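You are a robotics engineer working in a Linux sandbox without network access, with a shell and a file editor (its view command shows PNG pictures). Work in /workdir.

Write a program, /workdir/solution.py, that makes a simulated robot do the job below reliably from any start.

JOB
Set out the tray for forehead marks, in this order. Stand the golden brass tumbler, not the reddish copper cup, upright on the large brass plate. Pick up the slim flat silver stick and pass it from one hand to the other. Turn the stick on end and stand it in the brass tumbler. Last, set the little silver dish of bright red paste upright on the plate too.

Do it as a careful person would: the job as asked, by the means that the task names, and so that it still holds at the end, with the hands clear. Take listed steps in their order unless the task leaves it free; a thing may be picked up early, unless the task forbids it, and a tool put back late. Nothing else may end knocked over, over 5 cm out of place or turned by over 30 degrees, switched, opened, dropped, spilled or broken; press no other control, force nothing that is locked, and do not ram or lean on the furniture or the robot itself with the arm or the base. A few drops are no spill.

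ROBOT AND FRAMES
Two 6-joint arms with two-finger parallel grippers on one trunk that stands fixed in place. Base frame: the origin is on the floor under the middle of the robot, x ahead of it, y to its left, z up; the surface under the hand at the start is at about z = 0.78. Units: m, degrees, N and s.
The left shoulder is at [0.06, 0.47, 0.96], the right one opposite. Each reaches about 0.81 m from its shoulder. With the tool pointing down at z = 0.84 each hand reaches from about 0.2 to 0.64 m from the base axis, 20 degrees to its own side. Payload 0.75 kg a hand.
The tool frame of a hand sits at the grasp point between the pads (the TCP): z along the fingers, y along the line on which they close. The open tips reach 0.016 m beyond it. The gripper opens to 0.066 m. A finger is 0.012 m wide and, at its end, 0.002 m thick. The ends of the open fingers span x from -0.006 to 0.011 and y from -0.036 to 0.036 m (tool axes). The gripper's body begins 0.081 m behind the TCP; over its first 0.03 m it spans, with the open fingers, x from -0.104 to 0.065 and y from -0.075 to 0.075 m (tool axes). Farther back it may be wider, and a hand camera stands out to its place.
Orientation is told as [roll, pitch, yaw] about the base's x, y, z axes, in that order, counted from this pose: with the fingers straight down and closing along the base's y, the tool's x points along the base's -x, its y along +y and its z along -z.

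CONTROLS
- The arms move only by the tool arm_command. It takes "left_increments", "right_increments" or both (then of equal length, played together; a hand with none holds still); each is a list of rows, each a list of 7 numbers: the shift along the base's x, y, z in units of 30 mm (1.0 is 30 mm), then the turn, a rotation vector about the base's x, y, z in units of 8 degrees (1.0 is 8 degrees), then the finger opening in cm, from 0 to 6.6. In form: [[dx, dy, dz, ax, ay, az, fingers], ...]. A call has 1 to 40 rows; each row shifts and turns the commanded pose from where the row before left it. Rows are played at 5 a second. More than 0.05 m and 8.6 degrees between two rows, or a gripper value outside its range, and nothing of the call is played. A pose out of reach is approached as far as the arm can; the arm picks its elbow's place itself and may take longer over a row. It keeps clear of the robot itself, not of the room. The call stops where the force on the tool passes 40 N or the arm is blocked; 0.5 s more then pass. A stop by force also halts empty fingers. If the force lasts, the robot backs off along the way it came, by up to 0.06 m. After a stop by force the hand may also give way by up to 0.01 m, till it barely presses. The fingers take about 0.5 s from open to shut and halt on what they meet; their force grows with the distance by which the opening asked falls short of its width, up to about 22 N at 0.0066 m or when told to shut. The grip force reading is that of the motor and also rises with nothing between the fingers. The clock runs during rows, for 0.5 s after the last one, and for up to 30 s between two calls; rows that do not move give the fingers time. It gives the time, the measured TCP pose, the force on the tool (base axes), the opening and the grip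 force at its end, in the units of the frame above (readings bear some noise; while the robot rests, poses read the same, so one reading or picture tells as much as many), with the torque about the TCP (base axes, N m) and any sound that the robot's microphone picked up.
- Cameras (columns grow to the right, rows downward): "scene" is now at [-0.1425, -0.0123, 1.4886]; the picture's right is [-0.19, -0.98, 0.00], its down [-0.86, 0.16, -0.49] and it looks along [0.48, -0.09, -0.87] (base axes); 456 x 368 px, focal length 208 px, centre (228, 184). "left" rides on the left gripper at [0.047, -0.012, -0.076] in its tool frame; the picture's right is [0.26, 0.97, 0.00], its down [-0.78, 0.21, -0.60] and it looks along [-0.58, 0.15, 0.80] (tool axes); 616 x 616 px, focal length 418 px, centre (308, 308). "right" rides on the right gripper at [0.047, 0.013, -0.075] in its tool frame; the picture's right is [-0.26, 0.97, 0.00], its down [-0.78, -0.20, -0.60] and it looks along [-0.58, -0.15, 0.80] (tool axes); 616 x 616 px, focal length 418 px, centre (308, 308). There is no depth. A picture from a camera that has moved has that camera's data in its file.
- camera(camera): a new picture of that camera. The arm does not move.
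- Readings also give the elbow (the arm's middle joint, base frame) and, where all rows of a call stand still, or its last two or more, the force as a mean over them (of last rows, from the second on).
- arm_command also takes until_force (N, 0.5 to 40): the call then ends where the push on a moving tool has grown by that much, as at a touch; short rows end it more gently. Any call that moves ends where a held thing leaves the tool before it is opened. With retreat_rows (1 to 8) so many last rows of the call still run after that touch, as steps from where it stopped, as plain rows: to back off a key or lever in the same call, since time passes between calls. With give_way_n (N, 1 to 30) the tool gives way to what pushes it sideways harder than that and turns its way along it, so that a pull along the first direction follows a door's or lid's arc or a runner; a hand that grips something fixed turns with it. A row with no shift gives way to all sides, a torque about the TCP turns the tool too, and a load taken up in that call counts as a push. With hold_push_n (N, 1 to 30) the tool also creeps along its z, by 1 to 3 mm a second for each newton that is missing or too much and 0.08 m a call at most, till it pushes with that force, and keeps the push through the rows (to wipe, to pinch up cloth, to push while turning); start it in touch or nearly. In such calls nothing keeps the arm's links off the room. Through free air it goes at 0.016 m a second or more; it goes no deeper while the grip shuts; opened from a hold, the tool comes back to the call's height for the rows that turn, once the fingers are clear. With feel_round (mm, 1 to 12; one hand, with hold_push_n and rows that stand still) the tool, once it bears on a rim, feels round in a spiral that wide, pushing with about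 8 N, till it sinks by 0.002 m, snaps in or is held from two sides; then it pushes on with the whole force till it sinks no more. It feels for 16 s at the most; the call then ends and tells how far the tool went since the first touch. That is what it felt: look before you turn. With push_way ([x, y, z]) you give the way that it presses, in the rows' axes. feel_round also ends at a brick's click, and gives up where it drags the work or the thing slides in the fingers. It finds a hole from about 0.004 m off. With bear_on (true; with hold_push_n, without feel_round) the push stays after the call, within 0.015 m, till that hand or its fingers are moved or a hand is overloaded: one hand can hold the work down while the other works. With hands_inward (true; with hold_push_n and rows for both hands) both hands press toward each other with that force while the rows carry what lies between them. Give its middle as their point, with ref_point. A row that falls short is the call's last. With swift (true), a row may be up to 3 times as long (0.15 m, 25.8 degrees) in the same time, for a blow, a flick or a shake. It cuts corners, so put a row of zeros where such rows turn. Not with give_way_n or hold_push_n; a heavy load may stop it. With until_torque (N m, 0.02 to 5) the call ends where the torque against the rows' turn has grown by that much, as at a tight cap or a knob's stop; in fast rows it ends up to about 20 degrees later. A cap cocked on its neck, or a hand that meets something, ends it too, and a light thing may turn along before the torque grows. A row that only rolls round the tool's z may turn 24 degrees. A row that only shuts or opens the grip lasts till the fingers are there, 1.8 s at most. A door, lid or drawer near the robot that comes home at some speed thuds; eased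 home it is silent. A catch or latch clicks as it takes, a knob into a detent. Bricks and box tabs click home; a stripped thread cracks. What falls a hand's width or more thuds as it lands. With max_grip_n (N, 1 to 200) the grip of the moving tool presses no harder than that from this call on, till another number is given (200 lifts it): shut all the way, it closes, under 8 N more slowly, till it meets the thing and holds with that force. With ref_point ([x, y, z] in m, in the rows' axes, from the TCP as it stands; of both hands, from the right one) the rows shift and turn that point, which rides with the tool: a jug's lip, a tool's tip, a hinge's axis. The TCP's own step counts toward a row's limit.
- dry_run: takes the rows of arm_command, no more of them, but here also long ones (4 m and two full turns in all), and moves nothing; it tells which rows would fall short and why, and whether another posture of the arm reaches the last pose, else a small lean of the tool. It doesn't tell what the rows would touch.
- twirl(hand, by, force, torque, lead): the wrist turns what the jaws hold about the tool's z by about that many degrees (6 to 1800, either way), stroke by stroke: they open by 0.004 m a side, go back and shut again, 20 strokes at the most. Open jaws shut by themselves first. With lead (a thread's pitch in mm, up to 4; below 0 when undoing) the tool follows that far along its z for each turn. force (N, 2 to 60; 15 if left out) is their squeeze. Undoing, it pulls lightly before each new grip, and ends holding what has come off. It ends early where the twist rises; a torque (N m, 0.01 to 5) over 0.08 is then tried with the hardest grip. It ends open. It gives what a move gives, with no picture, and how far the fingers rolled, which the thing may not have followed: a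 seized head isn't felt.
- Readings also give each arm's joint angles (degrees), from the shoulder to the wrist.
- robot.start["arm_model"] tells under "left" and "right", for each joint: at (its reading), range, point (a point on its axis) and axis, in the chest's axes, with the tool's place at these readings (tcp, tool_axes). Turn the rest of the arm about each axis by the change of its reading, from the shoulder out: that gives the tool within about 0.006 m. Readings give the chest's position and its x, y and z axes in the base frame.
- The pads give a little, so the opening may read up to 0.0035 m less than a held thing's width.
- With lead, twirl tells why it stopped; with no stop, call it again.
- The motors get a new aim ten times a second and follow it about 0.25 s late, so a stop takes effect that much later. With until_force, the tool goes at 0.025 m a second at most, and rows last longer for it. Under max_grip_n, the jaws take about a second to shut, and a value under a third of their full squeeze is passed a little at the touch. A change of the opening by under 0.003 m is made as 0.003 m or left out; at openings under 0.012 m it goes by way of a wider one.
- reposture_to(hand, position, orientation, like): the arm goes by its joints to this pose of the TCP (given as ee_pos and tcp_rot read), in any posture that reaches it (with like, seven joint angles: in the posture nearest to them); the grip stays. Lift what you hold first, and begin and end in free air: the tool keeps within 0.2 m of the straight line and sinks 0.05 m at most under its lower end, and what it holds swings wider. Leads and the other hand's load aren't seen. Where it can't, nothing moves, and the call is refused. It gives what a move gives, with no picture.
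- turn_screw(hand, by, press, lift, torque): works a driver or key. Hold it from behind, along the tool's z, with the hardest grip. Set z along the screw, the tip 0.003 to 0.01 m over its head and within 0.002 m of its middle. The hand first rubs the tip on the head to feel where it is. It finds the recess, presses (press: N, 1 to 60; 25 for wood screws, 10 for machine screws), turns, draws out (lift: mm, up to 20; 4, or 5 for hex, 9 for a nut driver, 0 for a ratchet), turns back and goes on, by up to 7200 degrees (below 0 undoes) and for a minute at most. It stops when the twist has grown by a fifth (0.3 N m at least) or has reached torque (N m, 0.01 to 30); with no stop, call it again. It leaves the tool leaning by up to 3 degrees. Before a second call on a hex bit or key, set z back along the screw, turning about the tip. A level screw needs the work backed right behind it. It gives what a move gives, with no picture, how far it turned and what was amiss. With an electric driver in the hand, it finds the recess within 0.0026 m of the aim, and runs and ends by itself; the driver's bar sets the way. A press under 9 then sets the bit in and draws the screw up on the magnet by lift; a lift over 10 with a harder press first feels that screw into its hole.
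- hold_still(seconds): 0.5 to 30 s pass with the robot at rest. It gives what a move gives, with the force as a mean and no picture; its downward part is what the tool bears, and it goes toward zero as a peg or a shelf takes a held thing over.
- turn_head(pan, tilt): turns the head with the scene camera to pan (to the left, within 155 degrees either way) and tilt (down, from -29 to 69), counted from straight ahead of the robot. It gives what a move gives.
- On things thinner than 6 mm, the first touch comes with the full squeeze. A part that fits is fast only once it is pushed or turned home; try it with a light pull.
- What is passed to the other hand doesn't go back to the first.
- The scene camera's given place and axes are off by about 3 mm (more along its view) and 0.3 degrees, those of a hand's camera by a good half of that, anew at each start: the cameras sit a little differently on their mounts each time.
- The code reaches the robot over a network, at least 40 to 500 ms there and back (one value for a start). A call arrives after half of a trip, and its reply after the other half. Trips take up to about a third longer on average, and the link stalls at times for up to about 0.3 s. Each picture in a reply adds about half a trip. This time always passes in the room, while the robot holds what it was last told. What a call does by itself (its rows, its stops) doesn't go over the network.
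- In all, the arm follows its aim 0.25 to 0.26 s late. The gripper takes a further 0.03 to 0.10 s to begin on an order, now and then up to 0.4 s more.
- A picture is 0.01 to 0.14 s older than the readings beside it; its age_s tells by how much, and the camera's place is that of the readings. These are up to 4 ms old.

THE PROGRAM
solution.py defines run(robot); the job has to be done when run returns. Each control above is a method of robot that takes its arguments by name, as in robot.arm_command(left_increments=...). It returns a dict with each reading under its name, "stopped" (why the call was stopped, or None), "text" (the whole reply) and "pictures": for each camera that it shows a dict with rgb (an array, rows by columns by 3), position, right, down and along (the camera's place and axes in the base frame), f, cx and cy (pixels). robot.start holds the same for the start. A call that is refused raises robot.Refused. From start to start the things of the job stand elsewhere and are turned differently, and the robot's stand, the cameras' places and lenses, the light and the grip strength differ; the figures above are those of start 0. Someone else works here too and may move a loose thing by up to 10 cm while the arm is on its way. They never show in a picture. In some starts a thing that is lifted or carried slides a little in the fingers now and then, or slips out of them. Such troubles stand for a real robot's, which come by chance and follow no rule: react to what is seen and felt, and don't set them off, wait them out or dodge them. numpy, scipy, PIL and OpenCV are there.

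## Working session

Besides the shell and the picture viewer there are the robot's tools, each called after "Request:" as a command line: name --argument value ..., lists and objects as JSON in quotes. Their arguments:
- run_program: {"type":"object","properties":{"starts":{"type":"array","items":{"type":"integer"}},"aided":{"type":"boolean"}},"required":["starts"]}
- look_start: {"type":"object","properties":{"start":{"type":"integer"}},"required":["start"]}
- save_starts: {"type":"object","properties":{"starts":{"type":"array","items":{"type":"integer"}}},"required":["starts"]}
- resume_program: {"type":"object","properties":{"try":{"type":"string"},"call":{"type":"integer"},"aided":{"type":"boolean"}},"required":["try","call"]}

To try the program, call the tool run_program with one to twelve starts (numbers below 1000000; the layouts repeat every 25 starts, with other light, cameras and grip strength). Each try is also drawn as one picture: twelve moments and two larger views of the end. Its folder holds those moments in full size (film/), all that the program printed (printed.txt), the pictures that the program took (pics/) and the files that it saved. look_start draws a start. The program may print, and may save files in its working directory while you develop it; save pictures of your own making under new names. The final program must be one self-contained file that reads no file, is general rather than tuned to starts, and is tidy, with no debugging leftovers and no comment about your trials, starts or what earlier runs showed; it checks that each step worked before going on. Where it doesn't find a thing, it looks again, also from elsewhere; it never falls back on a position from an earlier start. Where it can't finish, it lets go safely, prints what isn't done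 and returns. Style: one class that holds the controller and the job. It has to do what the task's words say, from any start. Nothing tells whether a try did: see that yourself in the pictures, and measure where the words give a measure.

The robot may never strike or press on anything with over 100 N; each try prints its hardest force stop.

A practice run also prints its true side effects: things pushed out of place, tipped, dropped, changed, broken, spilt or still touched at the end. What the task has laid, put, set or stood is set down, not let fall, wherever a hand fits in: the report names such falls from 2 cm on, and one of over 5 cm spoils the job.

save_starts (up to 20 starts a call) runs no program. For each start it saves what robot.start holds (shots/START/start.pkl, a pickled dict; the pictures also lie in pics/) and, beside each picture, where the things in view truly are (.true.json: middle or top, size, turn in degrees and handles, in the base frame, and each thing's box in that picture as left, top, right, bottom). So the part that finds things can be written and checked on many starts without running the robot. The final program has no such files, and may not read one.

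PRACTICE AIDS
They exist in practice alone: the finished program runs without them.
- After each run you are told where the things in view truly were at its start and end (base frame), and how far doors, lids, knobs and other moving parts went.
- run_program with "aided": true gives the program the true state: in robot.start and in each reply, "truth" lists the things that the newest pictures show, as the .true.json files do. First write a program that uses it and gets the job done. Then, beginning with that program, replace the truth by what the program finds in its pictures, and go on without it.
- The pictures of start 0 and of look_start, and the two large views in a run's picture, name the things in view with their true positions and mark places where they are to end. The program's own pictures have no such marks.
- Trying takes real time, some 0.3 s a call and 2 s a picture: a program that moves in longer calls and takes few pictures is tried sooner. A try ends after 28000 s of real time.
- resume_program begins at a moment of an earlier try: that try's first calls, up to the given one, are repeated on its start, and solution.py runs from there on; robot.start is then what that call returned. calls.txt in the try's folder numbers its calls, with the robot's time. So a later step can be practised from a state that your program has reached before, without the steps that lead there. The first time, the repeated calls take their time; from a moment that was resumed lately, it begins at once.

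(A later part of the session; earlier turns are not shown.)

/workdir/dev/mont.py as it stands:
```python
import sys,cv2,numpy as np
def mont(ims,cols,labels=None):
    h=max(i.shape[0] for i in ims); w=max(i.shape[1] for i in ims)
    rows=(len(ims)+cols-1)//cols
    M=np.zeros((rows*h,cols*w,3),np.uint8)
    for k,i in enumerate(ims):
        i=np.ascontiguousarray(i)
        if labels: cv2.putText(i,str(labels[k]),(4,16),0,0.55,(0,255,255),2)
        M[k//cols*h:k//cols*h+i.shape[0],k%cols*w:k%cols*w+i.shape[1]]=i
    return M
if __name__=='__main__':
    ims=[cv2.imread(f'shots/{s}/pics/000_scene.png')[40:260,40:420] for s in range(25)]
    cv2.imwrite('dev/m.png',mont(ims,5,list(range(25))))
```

View /workdir/dev/m.png

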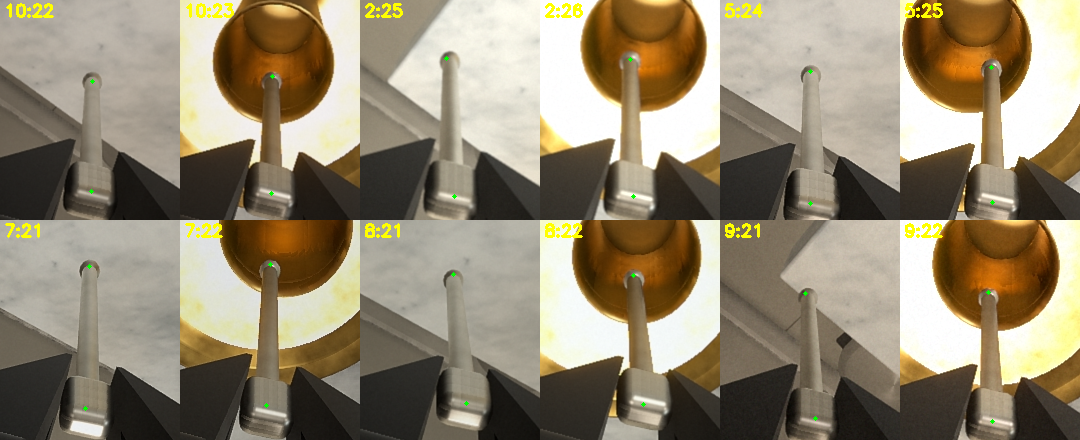

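```bash
cd /workdir; ls; ls dev; ls runs 2>/dev/null | tail -30
```

```text
dev
pics
runs
shots
solution.py
start0
a1.py
a10.py
a2.py
a3.py
a4.py
a5.py
a6.py
a7.py
a8.py
a9.py
b1.py
b2.py
b3.py
b4.py
b5.py
b6.py
build.py
common.py
crop.py
dbg.py
ev.py
fm_left.png
fm_right.png
job.py
job_v0.py
kin.py
list.py
m.png
m2.png
mont.py
re_st.py
re_tip.py
show.py
sq.py
st.py
td.py
vis.py
003_start0
004_start0
004_start1
005_start0
006_start1
006_start2
006_start3
006_start4
006_start5
006_start6
007_start10
007_start2
007_start5
007_start7
007_start8
007_start9
```

```bash
cd /workdir/dev; cat vis.py
```

```text
from types import SimpleNamespace

import cv2
import numpy as np
from scipy.ndimage import gaussian_filter1d, map_coordinates
from scipy.optimize import least_squares
from scipy.spatial.transform import Rotation

UP = np.array([0.0, 0.0, 1.0])
COUNTER = 0.78
OPEN = 0.066
STICK_BEYOND_HEAD = 0.1

PLATE = SimpleNamespace(name="plate", radius=0.1143, height=0.0225, least_score=0.45)
TUMBLER = SimpleNamespace(name="tumbler", radius=0.0285, height=0.092, least_score=0.6)
DISH = SimpleNamespace(name="dish", radius=0.0257, height=0.011, least_score=0.45)

FINGER_OUTLINE = np.array([[[0.0079, 0.0026, 0.0162], [0.0125, 0.0114, -0.0056]],
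                           [[0.0080, -0.0001, 0.0156], [-0.0016, -0.0003, 0.0152]],
                           [[-0.0010, -0.0003, 0.0166], [-0.0087, 0.0018, -0.0054]]])
FINGER_HULL = np.array([[0.009, -0.001, 0.017], [-0.003, -0.001, 0.017], [0.009, 0.003, 0.017],
                        [0.022, -0.001, -0.045], [0.022, 0.026, -0.045],
                        [-0.024, 0.003, -0.060], [-0.024, 0.026, -0.060]])


def unit(v):
    return v / np.linalg.norm(v, axis=-1, keepdims=True)


def level(heading):
    return np.array([np.cos(np.radians(heading)), np.sin(np.radians(heading)), 0.0])


def ramp(x, zero, one):
    return np.clip((x - zero) / (one - zero), 0.0, 1.0)


def project(view, points):
    """Pixel (column, row) of points in the base frame."""
    local = (np.asarray(points) - view.origin) @ view.axes.T
    return local[..., :2] / np.maximum(local[..., 2:], 1e-3) * view.f + view.centre


def sample(image, pixels):
    return map_coordinates(image, [pixels[..., 1], pixels[..., 0]], order=1, mode="nearest")


def visible(view, pixels):
    return map_coordinates(view.free, [pixels[..., 1], pixels[..., 0]], order=0, cval=0) > 0


def from_above(view, image, middle, half, cell):
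    """The picture as a map of the level plane through `middle`: columns along x, rows along y."""
    corner = middle - [half, half, 0.0] - view.origin
    camera = np.array([[view.f, 0, view.centre[0]], [0, view.f, view.centre[1]], [0, 0, 1]])
    to_pixels = camera @ view.axes @ np.column_stack([[cell, 0, 0], [0, cell, 0], corner])
    size = int(2 * half / cell) + 1
    blur = 0.35 * cell * view.f / np.linalg.norm(middle - view.origin)
    flags = cv2.WARP_INVERSE_MAP | cv2.INTER_LINEAR
    ahead = np.add.outer(np.arange(size) * to_pixels[2, 1], np.arange(size) * to_pixels[2, 0]) > -to_pixels[2, 2]
    seen = cv2.warpPerspective(view.free, to_pixels, (size, size), flags=flags) * ahead
    return cv2.warpPerspective(cv2.GaussianBlur(image, (0, 0), blur), to_pixels, (size, size), flags=flags), seen


def white_point(rgb):
    """Colour of the pale, neutral counter that fills much of a picture."""
    pixels = rgb[::4, ::4].reshape(-1, 3).astype(np.float32)
    top, low = pixels.max(axis=1), pixels.min(axis=1)
    pale = (low > 0.68 * top) & (top < 250)
    return np.median(pixels[pale & (top >= np.percentile(top[pale], 65))], axis=0)


def colour_maps(rgb):
    hue, saturation, _ = cv2.split(cv2.cvtColor(cv2.GaussianBlur(rgb, (0, 0), 0.7), cv2.COLOR_RGB2HSV))
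    hue = (hue + 180) % 360 - 180
    brass = ramp(hue, 17, 26) * ramp(hue, 72, 62) * ramp(saturation, 0.18, 0.34)
    red = ramp(hue, -24, -14) * ramp(hue, 14, 8) * ramp(saturation, 0.3, 0.5)
    return brass, red, ramp(saturation, 0.42, 0.28)


def edge_points(view, channel, pixels, normals, reach):
    """For each pixel, the steepest rise of `channel` along its normal, and whether it can be trusted."""
    offsets = np.linspace(-reach, reach, 2 * int(2 * reach) + 1)
    profile = sample(channel, pixels[:, None] + offsets[:, None] * normals[:, None])
    rise = gaussian_filter1d(profile, max(1.6, reach / 4), axis=1, order=1, mode="nearest")
    best = rise.argmax(axis=1)
    found = pixels + offsets[best, None] * normals
    strength = rise.max(axis=1)
    good = (best > 0) & (best < len(offsets) - 1) & visible(view, found + 2 * normals) & visible(view, found - 2 * normals)
    return found, good & (strength > 0.2 * np.median(strength))


def ring_mean(view, image, middle, half, cell, inner, outer):
    """Map of the mean of `image` over a level ring round each place; NaN where too little of it shows."""
    top, seen = from_above(view, image, middle, half + outer, cell)
    steps = np.arange(-int(outer / cell), int(outer / cell) + 1) * cell
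    radius = np.hypot(*np.meshgrid(steps, steps))
    kernel = ((radius >= inner) & (radius <= outer)).astype(np.float32)
    kernel /= kernel.sum()
    total, share = (cv2.filter2D(m.astype(np.float32), -1, kernel) for m in (top * seen, seen))
    mean = np.where(share > 0.3, total / np.maximum(share, 0.01), np.nan)
    first = int(round(outer / cell))
    size = int(2 * half / cell) + 1
    return mean[first:first + size, first:first + size]


def spot_round(view, thing, near, half):
    """Best match for a round thing's rim within `half` of `near`, at the height of `near`."""
    cell = thing.radius / 14
    half = round(half / cell) * cell + 1e-6

    def mean(image, inner, outer, below=0.0):
        return ring_mean(view, image, near - below * UP, half, cell, inner * thing.radius, outer * thing.radius)

    if thing is PLATE:
        score = mean(view.brass, 0.78, 0.95) - mean(view.brass, 1.07, 1.21)
    elif thing is DISH:
        score = mean(view.red, 0.0, 0.86) - mean(view.red, 1.14, 1.5)
    else:
        shade = view.log[..., 1] + view.log[..., 2]
        mouth = (mean(shade, 1.14, 1.36) - mean(shade, 0.0, 0.86)) / 2
        score = np.minimum(mouth, 1.5) * mean(view.brass, 0.0, 0.57, below=0.025)
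    score = cv2.GaussianBlur(np.nan_to_num(score), (0, 0), 1.0)
    row, column = np.unravel_index(score.argmax(), score.shape)
    return near + [column * cell - half, row * cell - half, 0.0], score.max()


def circle(centre, lean, radius, count=96):
    angles = np.linspace(0, 2 * np.pi, count, endpoint=False)
    flat = radius * np.column_stack([np.cos(angles), np.sin(angles), np.zeros(count)])
    return centre + Rotation.from_rotvec([lean[0], lean[1], 0.0]).apply(flat)


def fit_round(view, thing, guess, height_doubt, lean_doubt):
    """Fits the rim to the picture's edges. Gives its centre, its lean and the share of it that fitted."""
    red, green, blue = cv2.split(view.log)
    channel = {"plate": blue - red, "tumbler": blue, "dish": green - red}[thing.name]
    state = np.r_[guess, 0.0, 0.0]
    size = view.f * thing.radius / np.linalg.norm(guess - view.origin)
    for reach in (0.2, 0.14, 0.08, 0.04, 0.03):
        reach = max(2.0, reach * size * (0.6 if thing is PLATE else 1.0))
        pixels = project(view, circle(state[:3], state[3:], thing.radius))
        along = np.roll(pixels, -1, axis=0) - np.roll(pixels, 1, axis=0)
        normals = unit(along[:, ::-1] * [-1, 1])
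        found, good = edge_points(view, channel, pixels, normals, reach)

        def misses(x):
            return np.sum((project(view, circle(x[:3], x[3:], thing.radius)) - found) * normals, axis=1)[good]

        def residuals(x):
            scaled = misses(x) / (0.25 * reach)
            robust = np.sign(scaled) * np.sqrt(np.log1p(scaled ** 2))
            return np.r_[0.5 * robust, (x[:3] - guess) / [0.05, 0.05, height_doubt], x[3:] / lean_doubt]

        state = least_squares(residuals, state, x_scale=[1, 1, 1, 30, 30], method="lm").x
    fitted = np.abs(misses(state)) < max(1.0, 0.02 * size)
    return SimpleNamespace(centre=state[:3], lean=state[3:], support=fitted.sum() / len(good),
                           shown=visible(view, pixels).mean(), found=found[good])


def finger_points(points, side, opening):
    return (points + [0.0, opening / 2, 0.0]) * [1, side, 1]


def make_view(picture, white, tool=None, opening=None, mount=np.zeros(3)):
    rgb = picture["rgb"].astype(np.float32) / white
    view = SimpleNamespace(origin=np.array(picture["position"], float), f=picture["f"], rgb=rgb,
                           axes=np.array([picture[k] for k in ("right", "down", "along")], float),
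                           centre=np.array([picture["cx"], picture["cy"]]) - 0.5,
                           log=np.log(rgb + 0.06), free=np.ones(rgb.shape[:2], np.float32))
    view.brass, view.red, view.grey = colour_maps(rgb)
    if tool is not None:
        view.tcp, view.tool = tool
        view.origin += view.tool @ mount
        for side in (-1, 1):
            outline = project(view, view.tcp + finger_points(FINGER_HULL, side, opening) @ view.tool.T)
            cv2.fillConvexPoly(view.free, cv2.convexHull(outline.astype(np.int32)), 0.0)
    return view


def camera_offset(view, opening):
    """How far the hand camera sits from its stated place (tool axes), from the outline of the fingers."""
    steps = np.linspace(0.15, 0.9, 12)[:, None]
    points, ahead = [], []
    for side in (-1, 1):
        for start, end in finger_points(FINGER_OUTLINE, side, opening):
            points.append(start + steps * (end - start))
            ahead.append(points[-1] + 0.05 * (end - start))
    points, ahead = np.vstack(points), np.vstack(ahead)

    def pixels(local, offset):
        return project(view, view.tcp + (local - offset) @ view.tool.T)

    whole = SimpleNamespace(free=np.ones_like(view.free))
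    offset = np.zeros(3)
    normals = unit((pixels(ahead, offset) - pixels(points, offset))[:, ::-1] * [-1, 1])
    normals *= np.repeat([1, -1, -1, -1, 1, 1], len(steps))[:, None]
    for reach in (20, 12, 6, 3):
        found, good = edge_points(whole, view.log[..., 0], pixels(points, offset), normals, reach)

        def misses(x):
            return np.r_[np.sum((pixels(points, x) - found) * normals, axis=1)[good], x / 0.002]

        offset = least_squares(misses, offset, loss="cauchy", f_scale=reach / 4, x_scale=0.001).x
    return offset, found, good, normals, points


def turned(image, degrees):
    """A square map turned about its middle so that the direction `degrees` runs along the columns."""
    middle = (len(image) - 1) / 2
    return cv2.warpAffine(image, cv2.getRotationMatrix2D((middle, middle), degrees, 1.0), image.shape[:2])


def sharp_edges(image):
    """Strength, up to 1, of the edges that run along the rows; soft shadows are left out."""
    slope = cv2.GaussianBlur(cv2.Sobel(image, cv2.CV_32F, 0, 1, ksize=1) / 2, (0, 0), sigmaX=1.5, sigmaY=0.3)
    return np.tanh(np.abs(slope - 0.8 * cv2.blur(slope, (1, 5))) / 0.05)


def stick_scores(image, grey, seen):
    """How well each cell of a millimetre map does as the head of a stick that lies to the left of it.

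    Silver can be lighter or darker than the counter, so the match goes by edges: along the shaft and all round
    the head, with even ground on both sides.
    """
    seen = (cv2.erode(seen, np.ones((7, 7))) > 0.9).astype(np.float32)
    size, pad = len(image), 125
    area, shade, silver, along, across = (cv2.integral(np.pad(m * seen, pad), sdepth=cv2.CV_32F) for m in (
        seen, image, grey, sharp_edges(image), sharp_edges(image.T).T))

    def mean(table, left, right, top, bottom):
        x0, x1, y0, y1 = (slice(pad + k, pad + k + size) for k in (left, right + 1, top, bottom + 1))
        total, count = (t[y1, x1] - t[y0, x1] - t[y1, x0] + t[y0, x0] for t in (table, area))
        return total / (count + 0.06 * (right + 1 - left) * (bottom + 1 - top))

    quiet, busy = np.sort([mean(along, -92, -12, -11, -7), mean(along, -92, -12, 7, 11)], axis=0)
    clutter = 0.7 * quiet + 0.3 * busy
    dim, core, light = mean(shade, -80, -20, -8, -6), mean(shade, -80, -20, -1, 1), mean(shade, -80, -20, 6, 8)
    shaft = np.minimum.reduce([mean(along, end, end + 27, -3, 3) for end in (-36, -64, -92)])
    shaft -= np.maximum(clutter, mean(along, -119, -108, -2, 2) - 0.2) + np.maximum(np.abs(light - dim) - 0.12, 0)
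    shaft += np.clip(core - (dim + light) / 2, -0.15, 0.15)
    sides = [mean(along, -5, 5, -6, -4), mean(along, -5, 5, 4, 6), mean(across, 5, 8, -4, 4),
             (mean(across, -8, -5, -5, -3) + mean(across, -8, -5, 3, 5)) / 2]
    head = (np.min(sides, axis=0) + np.mean(sides, axis=0)) / 2 - clutter
    return np.sqrt(np.clip(shaft, 0, 0.7) * np.clip(head, 0, 0.7)) * (0.5 + 0.5 * mean(silver, -92, 5, -3, 3))


def spot_stick(view, near, half, headings):
    """Best match for the lying stick with its head within `half` of `near` and pointing along one of `headings`."""
    top, seen = from_above(view, np.dstack([view.log[..., 1], view.grey]), near, half + 0.12, 0.001)
    top = np.dstack([top, seen]).astype(np.float32)
    x, y = np.meshgrid(*[(np.arange(len(top)) - (len(top) - 1) / 2) * 0.001] * 2)
    best = SimpleNamespace(score=-1.0)
    for heading in headings:
        scores = np.where(np.hypot(x, y) <= half, stick_scores(*cv2.split(turned(top, heading))), -1.0)
        place = np.unravel_index(scores.argmax(), scores.shape)
        if scores[place] > best.score:
            head = near + x[place] * level(heading) + y[place] * level(heading + 90)
            best = SimpleNamespace(score=scores[place], head=head, heading=heading)
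    return best


def stands_out(view):
    """Map of what is neither the dark gripper nor the plain wall behind it."""
    grey = cv2.GaussianBlur(view.log[..., 1], (0, 0), 1.0)
    small = grey[4::8, 4::8]
    lit = np.where(small > np.percentile(small, 80) - 0.55, small, np.nan)
    windows = np.lib.stride_tricks.sliding_window_view(np.pad(lit, 8, constant_values=np.nan), (17, 17))
    wall = np.ma.median(np.ma.masked_invalid(windows.reshape(*small.shape, -1)), axis=-1).filled(small.max())
    excess = grey - cv2.resize(wall.astype(np.float32), grey.shape[::-1])
    return np.maximum(ramp(excess, 0.03, 0.14), 0.5 * ramp(excess, -0.06, -0.14) * ramp(excess, -0.5, -0.35))


def spot_head(view, near, half):
    """The ray to the free end of the stick in the other hand, sought within `half` of `near`, and its score."""
    scale = view.f / ((near - view.origin) @ view.axes[2])
    radius = int(0.012 * scale)
    distance = np.hypot(*np.meshgrid(*[np.arange(-radius, radius + 1) / scale] * 2))
    inside, around = ramp(distance, 0.007, 0.005), ramp(distance, 0.007, 0.009) * ramp(distance, 0.012, 0.01)
    scores = cv2.filter2D(stands_out(view).astype(np.float32), -1, inside / inside.sum() - around / around.sum())
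    pixels = np.dstack(np.meshgrid(*map(np.arange, scores.shape[::-1])))
    scores[np.linalg.norm(pixels - project(view, near), axis=-1) > half * scale] = -1
    pixel = pixels[np.unravel_index(scores.argmax(), scores.shape)]
    return SimpleNamespace(origin=view.origin, ray=unit(np.r_[(pixel - view.centre) / view.f, 1] @ view.axes),
                           score=scores.max(), pixel=pixel)


def spot_tip(view, head):
    """Where the tip of the stick is that the camera's own hand holds by its `head`, and how well its edges fit."""
    slope_x, slope_y = (cv2.GaussianBlur(cv2.Sobel(view.rgb[..., 2], cv2.CV_32F, *order, ksize=1) / 2, (0, 0), 1.0)
                        for order in ((1, 0), (0, 1)))
    sideways, endways = (np.tanh(np.abs(slope) / 0.025) for slope in (slope_x, slope_y))
    pitch, swing, shift = (grid.ravel() for grid in np.meshgrid(
        np.arange(-0.3, 0.3, 0.012), np.arange(-0.16, 0.16, 0.008), np.arange(-0.002, 0.0021, 0.001)))
    ways = unit(np.column_stack([pitch, swing, np.ones_like(pitch)])) @ view.tool.T
    heads = head + np.outer(shift, view.tool[:, 1])

    def mean(image, distances, offsets):
        points = heads[:, None, None] + ways[:, None, None] * distances[:, None, None]
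        return sample(image, project(view, points + np.outer(offsets, view.tool[:, 1]))).mean(axis=(1, 2))

    def sides(distances):
        return np.minimum(mean(sideways, distances, [-0.0028]), mean(sideways, distances, [0.0028]))

    scores = (sides(np.linspace(0.025, 0.07, 10)) + sides(np.linspace(0.07, 0.097, 8))
              - sides(np.linspace(0.118, 0.16, 8)) + mean(endways, np.array([0.108]), [-0.001, 0.0, 0.001])) / 3
    best = scores.argmax()
    return SimpleNamespace(tip=heads[best] + STICK_BEYOND_HEAD * ways[best], score=scores[best])
```

```bash
cd /workdir/dev; cat job.py; cat dbg.py; cat build.py; cat common.py
```

```text
FINGERTIPS = np.array([0.003, 0.0, 0.016])
SHOULDER = {"left": np.array([0.06, 0.47, 0.96]), "right": np.array([0.06, -0.47, 0.96])}
PARK = {"left": np.array([0.27, 0.27, 1.04]), "right": np.array([0.27, -0.27, 1.04])}
TIPS_TO_WRIST = 0.216
WRIST_REACH = 0.565
HANDOVER = np.array([0.3, -0.14, 0.92])
PLATE_FLOOR = 0.005
CARRY_HEIGHT = 0.036
TUMBLER_DEPTH = 0.085
STICK_AXIS = 0.004
HEAD_TO_GRIP = 0.048
STICK_APPROACH = ((0.05, 0.09, 0.12, 180), (0.03, 0.025, 0.02, 9), (0.03, 0.006, 0.015, 9))


def posture(yaw, tilt=0.0):
    """Yaw, and lean of the fingers along x and y, for a hand that faces `yaw` and leans that way by `tilt`."""
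    return np.r_[yaw, tilt * level(yaw)[:2]]


def orientation(angles):
    """Tool axes for a posture."""
    yaw, lean_x, lean_y = angles
    turn = Rotation.from_rotvec([lean_y, -lean_x, 0.0], degrees=True) * Rotation.from_euler("z", yaw, degrees=True)
    return turn.as_matrix() @ np.diag([-1.0, 1.0, -1.0])


def heading_of(vector):
    return np.degrees(np.arctan2(vector[1], vector[0]))


def turn_between(first, second):
    return (second - first + 180) % 360 - 180


def apart(a, b):
    return np.linalg.norm((a - b)[:2])


def within_reach(hand, point, angles, gap=0.0, towards=None):
    """The posture, leaning further (outward, or `towards` a heading) till a point and `gap` short of it are in reach."""
    lean = np.r_[0.0, level(heading_of(point - SHOULDER[hand]) if towards is None else towards)[:2]]
    for extra in range(35):
        wrists = point - np.outer([TIPS_TO_WRIST, TIPS_TO_WRIST + gap], orientation(angles + extra * lean)[:, 2])
        if np.linalg.norm(wrists - SHOULDER[hand], axis=1).max() < WRIST_REACH:
            break
    return angles + extra * lean


def meeting_point(sights, guess):
    """Where lines of sight cross, kept on the last of them."""
    across = [(np.eye(3) - np.outer(sight.ray, sight.ray), sight.origin) for sight in sights]
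    across.append((0.015 * np.eye(3), guess))
    point = np.linalg.solve(sum(weight for weight, _ in across), sum(weight @ origin for weight, origin in across))
    last = sights[-1]
    return last.origin + last.ray * ((point - last.origin) @ last.ray)


def facing(hand, point, heading):
    """The upright posture nearest to `heading` that the wrist can turn to over `point`."""
    arm = heading_of(point - SHOULDER[hand])
    return posture(arm + np.clip(turn_between(arm, heading), -168, 168))


class Setback(Exception):
    """A step did not work out and has to be tried afresh."""


class TrayJob:
    def __init__(self, robot):
        self.robot = robot
        self.readings = robot.start
        self.angles = {hand: posture(0.0) for hand in SHOULDER}
        self.opening = {hand: OPEN for hand in SHOULDER}
        self.taken_from = {}
        self.passed = False
        self.white = {name: white_point(picture["rgb"]) for name, picture in robot.start["pictures"].items()}
        self.mount = {hand: np.zeros(3) for hand in SHOULDER}
        for hand in SHOULDER:
            self.mount[hand] = camera_offset(self.view_of(hand, robot.start["pictures"][hand]), self.width(hand))[0]

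    # Moving

    def position(self, hand):
        return np.array(self.readings[hand + "_ee_pos"])

    def rotation(self, hand):
        turn = Rotation.from_euler("xyz", self.readings[hand + "_tcp_rot"], degrees=True)
        return turn.as_matrix() @ orientation(posture(0.0))

    def width(self, hand):
        return self.readings[hand + "_grip_width"]

    def tips(self, hand):
        return self.position(hand) + self.rotation(hand) @ FINGERTIPS

    def from_tips(self, hand, point):
        """Where a point lies from the fingertips, in the tool's axes."""
        return (point - self.tips(hand)) @ self.rotation(hand)

    def play(self, hand, steps):
        """Plays steps of (shift in m, turn in degrees)."""
        for first in range(0, len(steps), 40):
            rows = [[*(np.asarray(step[:3]) / 0.03), *(np.asarray(step[3:]) / 8), 100 * self.opening[hand]]
                    for step in steps[first:first + 40]]
            self.readings = self.robot.arm_command(**{hand + "_increments": np.round(rows, 4).tolist()})
            if self.readings["stopped"]:
                raise Setback(self.readings["stopped"])

    def move(self, hand, point, angles=None, gap=0.0, speed=0.15, tolerance=0.005):
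        """Takes the fingertips straight to `gap` short of a point, then makes up for what the soft joints left."""
        angles = self.angles[hand] if angles is None else angles
        target = point - orientation(angles) @ (FINGERTIPS + [0, 0, gap])
        for _ in range(4):
            start, before = self.position(hand), self.angles[hand]
            askew = Rotation.from_matrix(self.rotation(hand) @ orientation(before).T).as_rotvec()
            turn = np.linalg.norm(angles - before) + np.degrees(np.linalg.norm(askew))
            count = int(np.ceil(1.5 * max(np.linalg.norm(target - start) / (0.2 * speed), turn / 8)))
            shares = np.linspace(0, 1, count + 1)
            shares = shares * shares * (3 - 2 * shares)
            turns = Rotation.from_rotvec(np.outer(1 - shares, askew)) * Rotation.from_matrix(
                [orientation(before + share * (angles - before)) for share in shares])
            steps = np.column_stack([np.outer(np.diff(shares), target - start),
                                     (turns[1:] * turns[:-1].inv()).as_rotvec(degrees=True)])
            self.angles[hand] = angles
            self.play(hand, [*steps, np.zeros(6)])
            if np.linalg.norm(target - self.position(hand)) < tolerance:
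                break

    def grip(self, hand, opening):
        self.opening[hand] = opening
        self.play(hand, np.zeros((4, 6)))

    def holds(self, hand):
        return self.width(hand) > self.opening[hand] + 0.002 and self.readings[hand + "_grasp_force"] > 5

    def touch_down(self, hand, travel, way=-UP):
        """Advances the hand in small steps till it stops following, then eases off. False if it met nothing."""
        step, start, behind = 0.0025, self.position(hand), 0.0
        while (self.position(hand) - start) @ way < travel:
            before = self.position(hand)
            self.play(hand, [np.r_[step * way, 0, 0, 0], np.zeros(6)])
            gained = (self.position(hand) - before) @ way
            pressing = self.readings[hand + "_force"][2] > 3
            behind = behind + step - gained if pressing and gained < 0.7 * step else 0.0
            if behind > 0.0034:
                self.play(hand, [np.r_[-behind * way, 0, 0, 0]])
                return True
        return False

    def take(self, hand, name, opening, least, most):
        """Closes the fingers, checks by their width what they met, and lifts it."""
        self.grip(hand, opening)
        if not (self.holds(hand) and least < self.width(hand) < most):
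            self.grip(hand, min(OPEN, most + 0.015))
            raise Setback(f"the fingers did not get the {name}")
        self.taken_from[hand] = (self.tips(hand), self.angles[hand])
        self.move(hand, self.tips(hand) + CARRY_HEIGHT * UP, speed=0.06)
        self.check_hold(hand, name)

    def check_hold(self, hand, name):
        if not self.holds(hand):
            raise Setback(f"the {name} has slipped out")

    def withdraw(self, hand, opening):
        """Opens the fingers and draws them back along themselves."""
        self.grip(hand, opening)
        self.move(hand, self.tips(hand), gap=0.07, speed=0.07, tolerance=0.02)
        self.opening[hand] = OPEN

    def park(self, hand):
        here = self.tips(hand)
        if here[2] < 0.93:
            self.move(hand, np.r_[here[:2], 0.95], tolerance=0.02)
        self.opening[hand] = OPEN
        self.move(hand, PARK[hand], posture(0.0), tolerance=0.03, speed=0.2)

    def clear_away(self):
        """Sets down whatever the hands still hold, and parks them."""
        for hand in SHOULDER:
            if self.holds(hand):
                place, angles = self.taken_from[hand]
                self.move(hand, np.r_[self.tips(hand)[:2], max(self.tips(hand)[2], place[2] + CARRY_HEIGHT)])
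                self.move(hand, np.r_[place[:2], self.tips(hand)[2]], angles, speed=0.08)
                self.move(hand, place + 0.02 * UP, speed=0.05)
                self.touch_down(hand, 0.12)
                self.withdraw(hand, min(OPEN, self.width(hand) + 0.02))
            if np.linalg.norm(self.tips(hand) - PARK[hand]) > 0.05:
                self.park(hand)

    # Looking

    def view_of(self, camera, picture):
        if camera == "scene":
            return make_view(picture, self.white[camera])
        tool = (self.position(camera), self.rotation(camera))
        return make_view(picture, self.white[camera], tool, self.width(camera), self.mount[camera])

    def look(self, camera):
        return self.view_of(camera, self.robot.camera(camera=camera)["pictures"][camera])

    def look_around(self, hand):
        """Pictures of this hand's side of the counter from one place after another, each with the spot it shows."""
        for x, y in ((0.34, 0.2), (0.45, 0.2), (0.24, 0.2), (0.34, 0.07), (0.34, 0.32), (0.47, 0.07)):
            spot = np.array([x, y if hand == "left" else -y, COUNTER])
            above = spot + [-0.08, 0.0, 0.25]
            self.move(hand, above, within_reach(hand, above, posture(0.0)), tolerance=0.02)
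            yield self.look(hand), spot

    def see(self, view, thing, near, half):
        """The rim of a round thing in one view, or None."""
        guess, score = spot_round(view, thing, near, half)
        if score < thing.least_score:
            return None
        doubts = (0.01, 0.05) if hasattr(view, "tool") else (0.002, 0.005)
        fit = fit_round(view, thing, guess, *doubts)
        return fit if fit.support > 0.35 else None

    def find(self, thing, hand):
        """The middle of a round thing's rim, from the head or else from an empty hand."""
        fit = self.see(self.look("scene"), thing, np.array([0.4, 0.05, COUNTER + thing.height]), 0.45)
        if fit:
            return fit.centre
        for view, spot in self.look_around(hand):
            fit = self.see(view, thing, spot + thing.height * UP, 0.2)
            if fit:
                return fit.centre
        raise Setback(f"the {thing.name} is not to be seen")

    # The tumbler and the dish

    def survey_plate(self, hand, plate, shift, angles):
        """Where this hand's own readings put the spot `shift` from the middle of the plate's floor."""
        self.move(hand, np.r_[(plate + shift)[:2], 0.95] - 0.07 * level(angles[0]), angles, tolerance=0.015)
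        view = self.look(hand)
        fit = self.see(view, PLATE, plate, 0.04)
        if fit is None:
            raise Setback("the plate is not where it was")
        upright = Rotation.from_rotvec([*-fit.lean, 0.0])
        return view.tcp + upright.apply(fit.centre - view.tcp) + shift + (PLATE_FLOOR - PLATE.height) * UP

    def close_in(self, hand, thing, rim, angles):
        """Brings the open fingertips to just over the rim, centred on it."""
        self.move(hand, np.r_[rim[:2], max(rim[2] + 0.07, 0.93)] - 0.03 * level(angles[0]), angles, tolerance=0.02)
        self.move(hand, rim, angles, 0.06, tolerance=0.012)
        gap, half = 0.06, 0.12
        for _ in range(10):
            fit = self.see(self.look(hand), thing, rim, half)
            if fit is None:
                raise Setback(f"the {thing.name} is not where it was")
            rim, half = fit.centre, 0.04
            off = self.from_tips(hand, rim)
            if gap < 0.01 and abs(off[0]) < 0.003 and abs(off[1]) < 0.0013:
                return rim
            if np.hypot(*off[:2]) < 0.4 * gap:
                gap = max(0.007, gap - 0.035)
            self.move(hand, rim, gap=gap, speed=0.08, tolerance=0.002 if gap < 0.01 else 0.005)
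        raise Setback(f"the fingers do not line up with the {thing.name}")

    def set_on_plate(self, hand, thing, goal, angles, plate):
        """Carries a thing low to where the fingertips are at `goal`, following the plate if that has moved."""
        for _ in range(3):
            self.move(hand, goal + (CARRY_HEIGHT - PLATE_FLOOR) * UP, angles, speed=0.08)
            fit = self.see(self.look("scene"), PLATE, plate, 0.12)
            if fit is None or apart(fit.centre, plate) < 0.008:
                break
            goal, plate = goal + (fit.centre - plate) * [1, 1, 0], fit.centre
        self.look(hand)
        self.move(hand, goal + 0.017 * UP, speed=0.04, tolerance=0.003)
        if not self.touch_down(hand, 0.04):
            raise Setback(f"the {thing.name} did not meet the plate")
        self.check_hold(hand, thing.name)
        self.withdraw(hand, OPEN)
        self.look(hand)

    def place_tumbler(self):
        plate = self.find(PLATE, "left")
        yaw = heading_of(plate - SHOULDER["left"])
        shift = -0.042 * level(yaw)
        angles = within_reach("left", plate + shift + 0.08 * UP, posture(yaw, 15.0), 0.06, yaw)
        floor = self.survey_plate("left", plate, shift, angles)
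        self.park("left")
        rim = self.close_in("left", TUMBLER, self.find(TUMBLER, "left"), angles)
        self.move("left", rim, gap=-0.02, speed=0.05, tolerance=0.003)
        goal = floor + TUMBLER.height * UP + self.tips("left") - rim
        self.take("left", TUMBLER.name, 0.046, 0.05, 0.063)
        self.set_on_plate("left", TUMBLER, goal, angles, plate)

    def place_dish(self):
        plate, tumbler = self.find(PLATE, "right"), self.find(TUMBLER, "right")
        inward = heading_of(tumbler - plate)
        shift = -0.044 * level(inward)
        yaw = inward - 35
        angles = within_reach("right", plate + shift, posture(yaw, 20.0), 0.03, yaw)
        floor = self.survey_plate("right", plate, shift, angles)
        self.park("right")
        rim = self.close_in("right", DISH, self.find(DISH, "right"), angles)
        self.move("right", rim, gap=-0.002, speed=0.04, tolerance=0.002)
        self.touch_down("right", 0.02, self.rotation("right")[:, 2])
        self.look("right")
        goal = floor + (self.tips("right") - rim) * [1, 1, 0]
        self.take("right", DISH.name, 0.046, 0.05, 0.063)
        self.set_on_plate("right", DISH, goal, angles, plate)

    # The stick

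    def find_stick(self):
        sticks = []
        for view, spot in self.look_around("right"):
            sticks.append(spot_stick(view, spot + STICK_AXIS * UP, 0.21, range(0, 360, 4)))
            if sticks[-1].score > 0.44:
                break
        stick = max(sticks, key=lambda found: found.score)
        if stick.score < 0.3:
            raise Setback("the stick is not to be seen")
        return stick

    def pick_stick(self):
        """Takes the stick across its middle in the right hand. Gives the place of its head from the fingertips."""
        hand, stick, stage = "right", self.find_stick(), 0
        for _ in range(7):
            self.opening[hand], gap, half, swing = STICK_APPROACH[stage]
            point = stick.head - HEAD_TO_GRIP * level(stick.heading)
            angles = within_reach(hand, point, facing(hand, point, stick.heading), 0.09)
            self.move(hand, point - 0.3 * gap * level(stick.heading), angles, gap, speed=0.1, tolerance=0.003 + gap / 10)
            if stage == 2:
                self.touch_down(hand, 0.03)
                stick.head[2] = self.tips(hand)[2] + STICK_AXIS
            before = stick
            stick = spot_stick(self.look(hand), before.head, half, before.heading + np.arange(-swing, swing + 1, 3))
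            if stick.score < 0.25:
                raise Setback("the stick is not where it was")
            if stage == 2:
                head = self.from_tips(hand, stick.head) * [1, 0, 1]
                self.take(hand, "stick", 0.0, 0.002, 0.009)
                return head
            stage += apart(stick.head, before.head) < 0.035 and abs(turn_between(before.heading, stick.heading)) < 15
        raise Setback("the fingers do not line up with the stick")

    def pass_stick(self, head):
        """The left hand takes the head end-on from the right. Gives its place from the left fingertips."""
        offering, taking = posture(90.0, 38.0), posture(-90.0, 52.0)
        self.move("right", self.tips("right") + 0.03 * UP, tolerance=0.02)
        self.move("right", HANDOVER - orientation(offering) @ head, offering, speed=0.1)
        self.check_hold("right", "stick")
        guess = head = self.tips("right") + self.rotation("right") @ head
        self.opening["left"] = 0.045
        sights = []
        for gap, aside, half in ((0.05, 0.02, 0.035), (0.05, -0.02, 0.025), (0.025, 0, 0.012), (0, 0, 0.008), (-0.013, 0, 0.008)):
            self.move("left", head + [aside, 0, 0], taking, gap, speed=0.06 if sights else 0.15, tolerance=0.002)
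            sights.append(spot_head(self.look("left"), head, half))
            if sights[-1].score < 0.2:
                raise Setback("the end of the stick is not to be seen")
            head = meeting_point(sights, guess)
        if abs(self.from_tips("left", head)[1]) > 0.002:
            self.move("left", head, gap=-0.013, speed=0.03, tolerance=0.002)
        head = self.from_tips("left", head) * [1, 0, 1]
        self.grip("left", 0.0)
        if not self.holds("left"):
            self.withdraw("left", 0.045)
            raise Setback("the left hand missed the stick")
        self.taken_from["left"] = (HANDOVER - [0.0, 0.0, 0.06], taking)
        self.passed = True
        self.withdraw("right", 0.03)
        self.park("right")
        self.check_hold("left", "stick")
        return head

    def stand_stick(self, head, rim):
        hand = "left"
        angles = within_reach(hand, rim, posture(heading_of(rim - SHOULDER[hand]), 6.0), 0.12)
        self.move(hand, np.r_[HANDOVER[:2], 1.0], angles, speed=0.1, tolerance=0.01)
        tip = self.from_tips(hand, spot_tip(self.look(hand), self.tips(hand) + self.rotation(hand) @ head).tip)
        axes = orientation(angles)
        way = axes @ unit(tip - head)
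        entry = -0.02 * way * [1, 1, 0]
        for _ in range(5):
            self.move(hand, rim + entry - 0.03 * way - axes @ tip, speed=0.1, tolerance=0.003)
            view = self.look(hand)
            spot_tip(view, self.tips(hand) + self.rotation(hand) @ head)
            fit = self.see(view, TUMBLER, rim, 0.12)
            if fit is None:
                raise Setback("the tumbler is not where it was")
            rim, shift = fit.centre, apart(fit.centre, rim)
            if shift < 0.004:
                break
        entry = rim - 0.05 * way * [1, 1, 0] - axes @ tip
        self.move(hand, entry - 0.012 * way, speed=0.05, tolerance=0.003)
        if self.touch_down(hand, 0.025, way):
            raise Setback("the stick has met the tumbler's rim")
        self.look(hand)
        self.move(hand, entry + 0.06 * way, speed=0.05)
        self.touch_down(hand, 0.04, way)
        self.check_hold(hand, "stick")
        self.look(hand)
        self.withdraw(hand, self.width(hand) + 0.013)
        self.look(hand)

    def place_stick(self):
        rim = self.find(TUMBLER, "left") + PLATE_FLOOR * UP
        self.stand_stick(self.pass_stick(self.pick_stick()), rim)

    # The job

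    def attempt(self, step):
        for _ in range(4):
            try:
                self.clear_away()
                step()
                return True
            except Setback as setback:
                print(f"Setback: {setback}")
        return False

    def run(self):
        for step in (self.place_tumbler, self.place_stick, self.place_dish):
            if not self.attempt(step):
                print("Not done:", step.__name__)
                break
        self.clear_away()
        self.look("scene")


def run(robot):
    TrayJob(robot).run()


# ---- development logging (not part of the final program) ----
import pickle, sys, traceback, builtins
np.set_printoptions(precision=4, suppress=True, linewidth=200)
_LOG = []; _TXT = []
def _say(*a): _TXT.append(' '.join(str(x) for x in a))
def print(*a): _say('PRINT', *a); builtins.print(*a)
def _who(n=2):
    f = sys._getframe(n); names = []
    while f and len(names) < 3:
        if f.f_code.co_name not in ('w', 'look', 'play', '<listcomp>'): names.append(f.f_code.co_name)
        f = f.f_back
    return '<'.join(names[:2])
def _fmt(r):
    if isinstance(r, SimpleNamespace):
        return '{' + ' '.join(f'{k}={_fmt(v)}' for k, v in vars(r).items() if k not in ('found',) and np.size(v) < 5) + '}'
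    if isinstance(r, (float, np.floating)): return '%.3f' % r
    if isinstance(r, tuple): return '(' + ', '.join(_fmt(x) for x in r) + ')'
    return str(r)
def _wrapf(name):
    if name not in globals(): return
    f = globals()[name]
    def w(*a, **k):
        r = f(*a, **k); _say('     ', name, getattr(a[1], 'name', ''), _fmt(r))
        if _LOG: _LOG[-1].setdefault('fits', []).append((name, pickle.loads(pickle.dumps(a[1:])), pickle.loads(pickle.dumps(r))))
        return r
    globals()[name] = w
for _n in ('spot_round', 'fit_round', 'spot_stick', 'spot_head', 'fit_head', 'spot_tip', 'spot_lying', 'stick_shows'): _wrapf(_n)
_view_of = TrayJob.view_of
def w(self, camera, picture):
    v = _view_of(self, camera, picture)
    h = camera != 'scene'
    _LOG.append(dict(camera=camera, who=_who(), pic={k: x for k, x in picture.items() if k != 'rgb'}, png=cv2.imencode('.png', picture['rgb'][..., ::-1])[1], white=self.white[camera],
                     tool=(v.tcp, v.tool) if h else None, opening=self.width(camera) if h else None, mount=self.mount[camera] if h else np.zeros(3),
                     truth=_LAST.get('truth'), readings={k: x for k, x in self.readings.items() if k not in ('pictures', 'text')}))
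    _say('  PIC', len(_LOG) - 1, camera, _who()); return v
TrayJob.view_of = w
_play = TrayJob.play
def w(self, hand, steps, *a, **k):
    try: _play(self, hand, steps, *a, **k)
    finally:
        r = self.readings
        _say('#%d %.0f' % (_N[0], r['clock']), hand[0], _who(), len(steps), np.round(np.sum(steps, axis=0)[:3] * 1e3, 1), '->', np.round(self.position(hand) * 1e3, 1), 'w%.1f' % (self.width(hand) * 1e3), 'g', r[hand + '_grasp_force'], 'F', r[hand + '_force'], r['stopped'] or '',
              *[l for l in r['text'].split('\n') if not l.startswith(('left', 'right', 'clock', 'chest', 'head', 'stopped', 'truth'))])
TrayJob.play = w
_LAST = {}; _N = [0]
class _Robot:
    def __init__(self, robot): self._r = robot; self.start = robot.start; self.Refused = robot.Refused; _LAST.update(robot.start)
    def __getattr__(self, n):
        def call(**k):
            _N[0] += 1; r = getattr(self._r, n)(**k); _LAST.update(r); return r
        return call
_run = run
def run(robot):
    try: _run(_Robot(robot))
    except Exception: print(traceback.format_exc()[-600:])
    finally: pickle.dump(_LOG, open('log.pkl', 'wb')); open('dbg.txt', 'w').write('\n'.join(_TXT) + '\n')
import sys
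s=open('/workdir/dev/vis.py').read()+'\n\n'+open('/workdir/dev/job.py').read()
if 'dbg' in sys.argv: s+=open('/workdir/dev/dbg.py').read()
open('/workdir/solution.py','w').write(s); compile(s,'solution.py','exec')
import numpy as np, pickle, json, cv2, sys, glob
from scipy.spatial.transform import Rotation as Rot
sys.path.insert(0,'/workdir/dev'); sys.path.insert(0,'/workdir')
from mont import mont
np.set_printoptions(precision=4,suppress=True,linewidth=170)
R0=np.diag([-1.,1,-1])
def rpy(r,p,y): return Rot.from_euler('xyz',[r,p,y],degrees=True).as_matrix()@R0
def start(s): return pickle.load(open(f'/workdir/shots/{s}/start.pkl','rb'))
def truth(s):
    T={}
    for c in ('scene','left','right'):
        for t in json.load(open(f'/workdir/shots/{s}/pics/000_{c}.true.json'))['things']:
            T.setdefault(t['name'],t)
    return T
def bgr(p): return np.ascontiguousarray(p['rgb'][...,::-1])
def runlog(r):
    return pickle.load(open(glob.glob(f'/workdir/runs/{r}*')[0]+'/log.pkl','rb'))
def img(e): return cv2.imdecode(e['png'],1)
def view(e):
    import vis
    return vis.make_view(dict(e['pic'],rgb=img(e)[...,::-1]),e['white'],e['tool'],e['opening'],e['mount'])
def dots(im,U,c=(255,255,0),r=1):
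    for u in np.reshape(U,(-1,2)): cv2.circle(im,tuple(np.round(u).astype(int).tolist()),r,c,-1)
```

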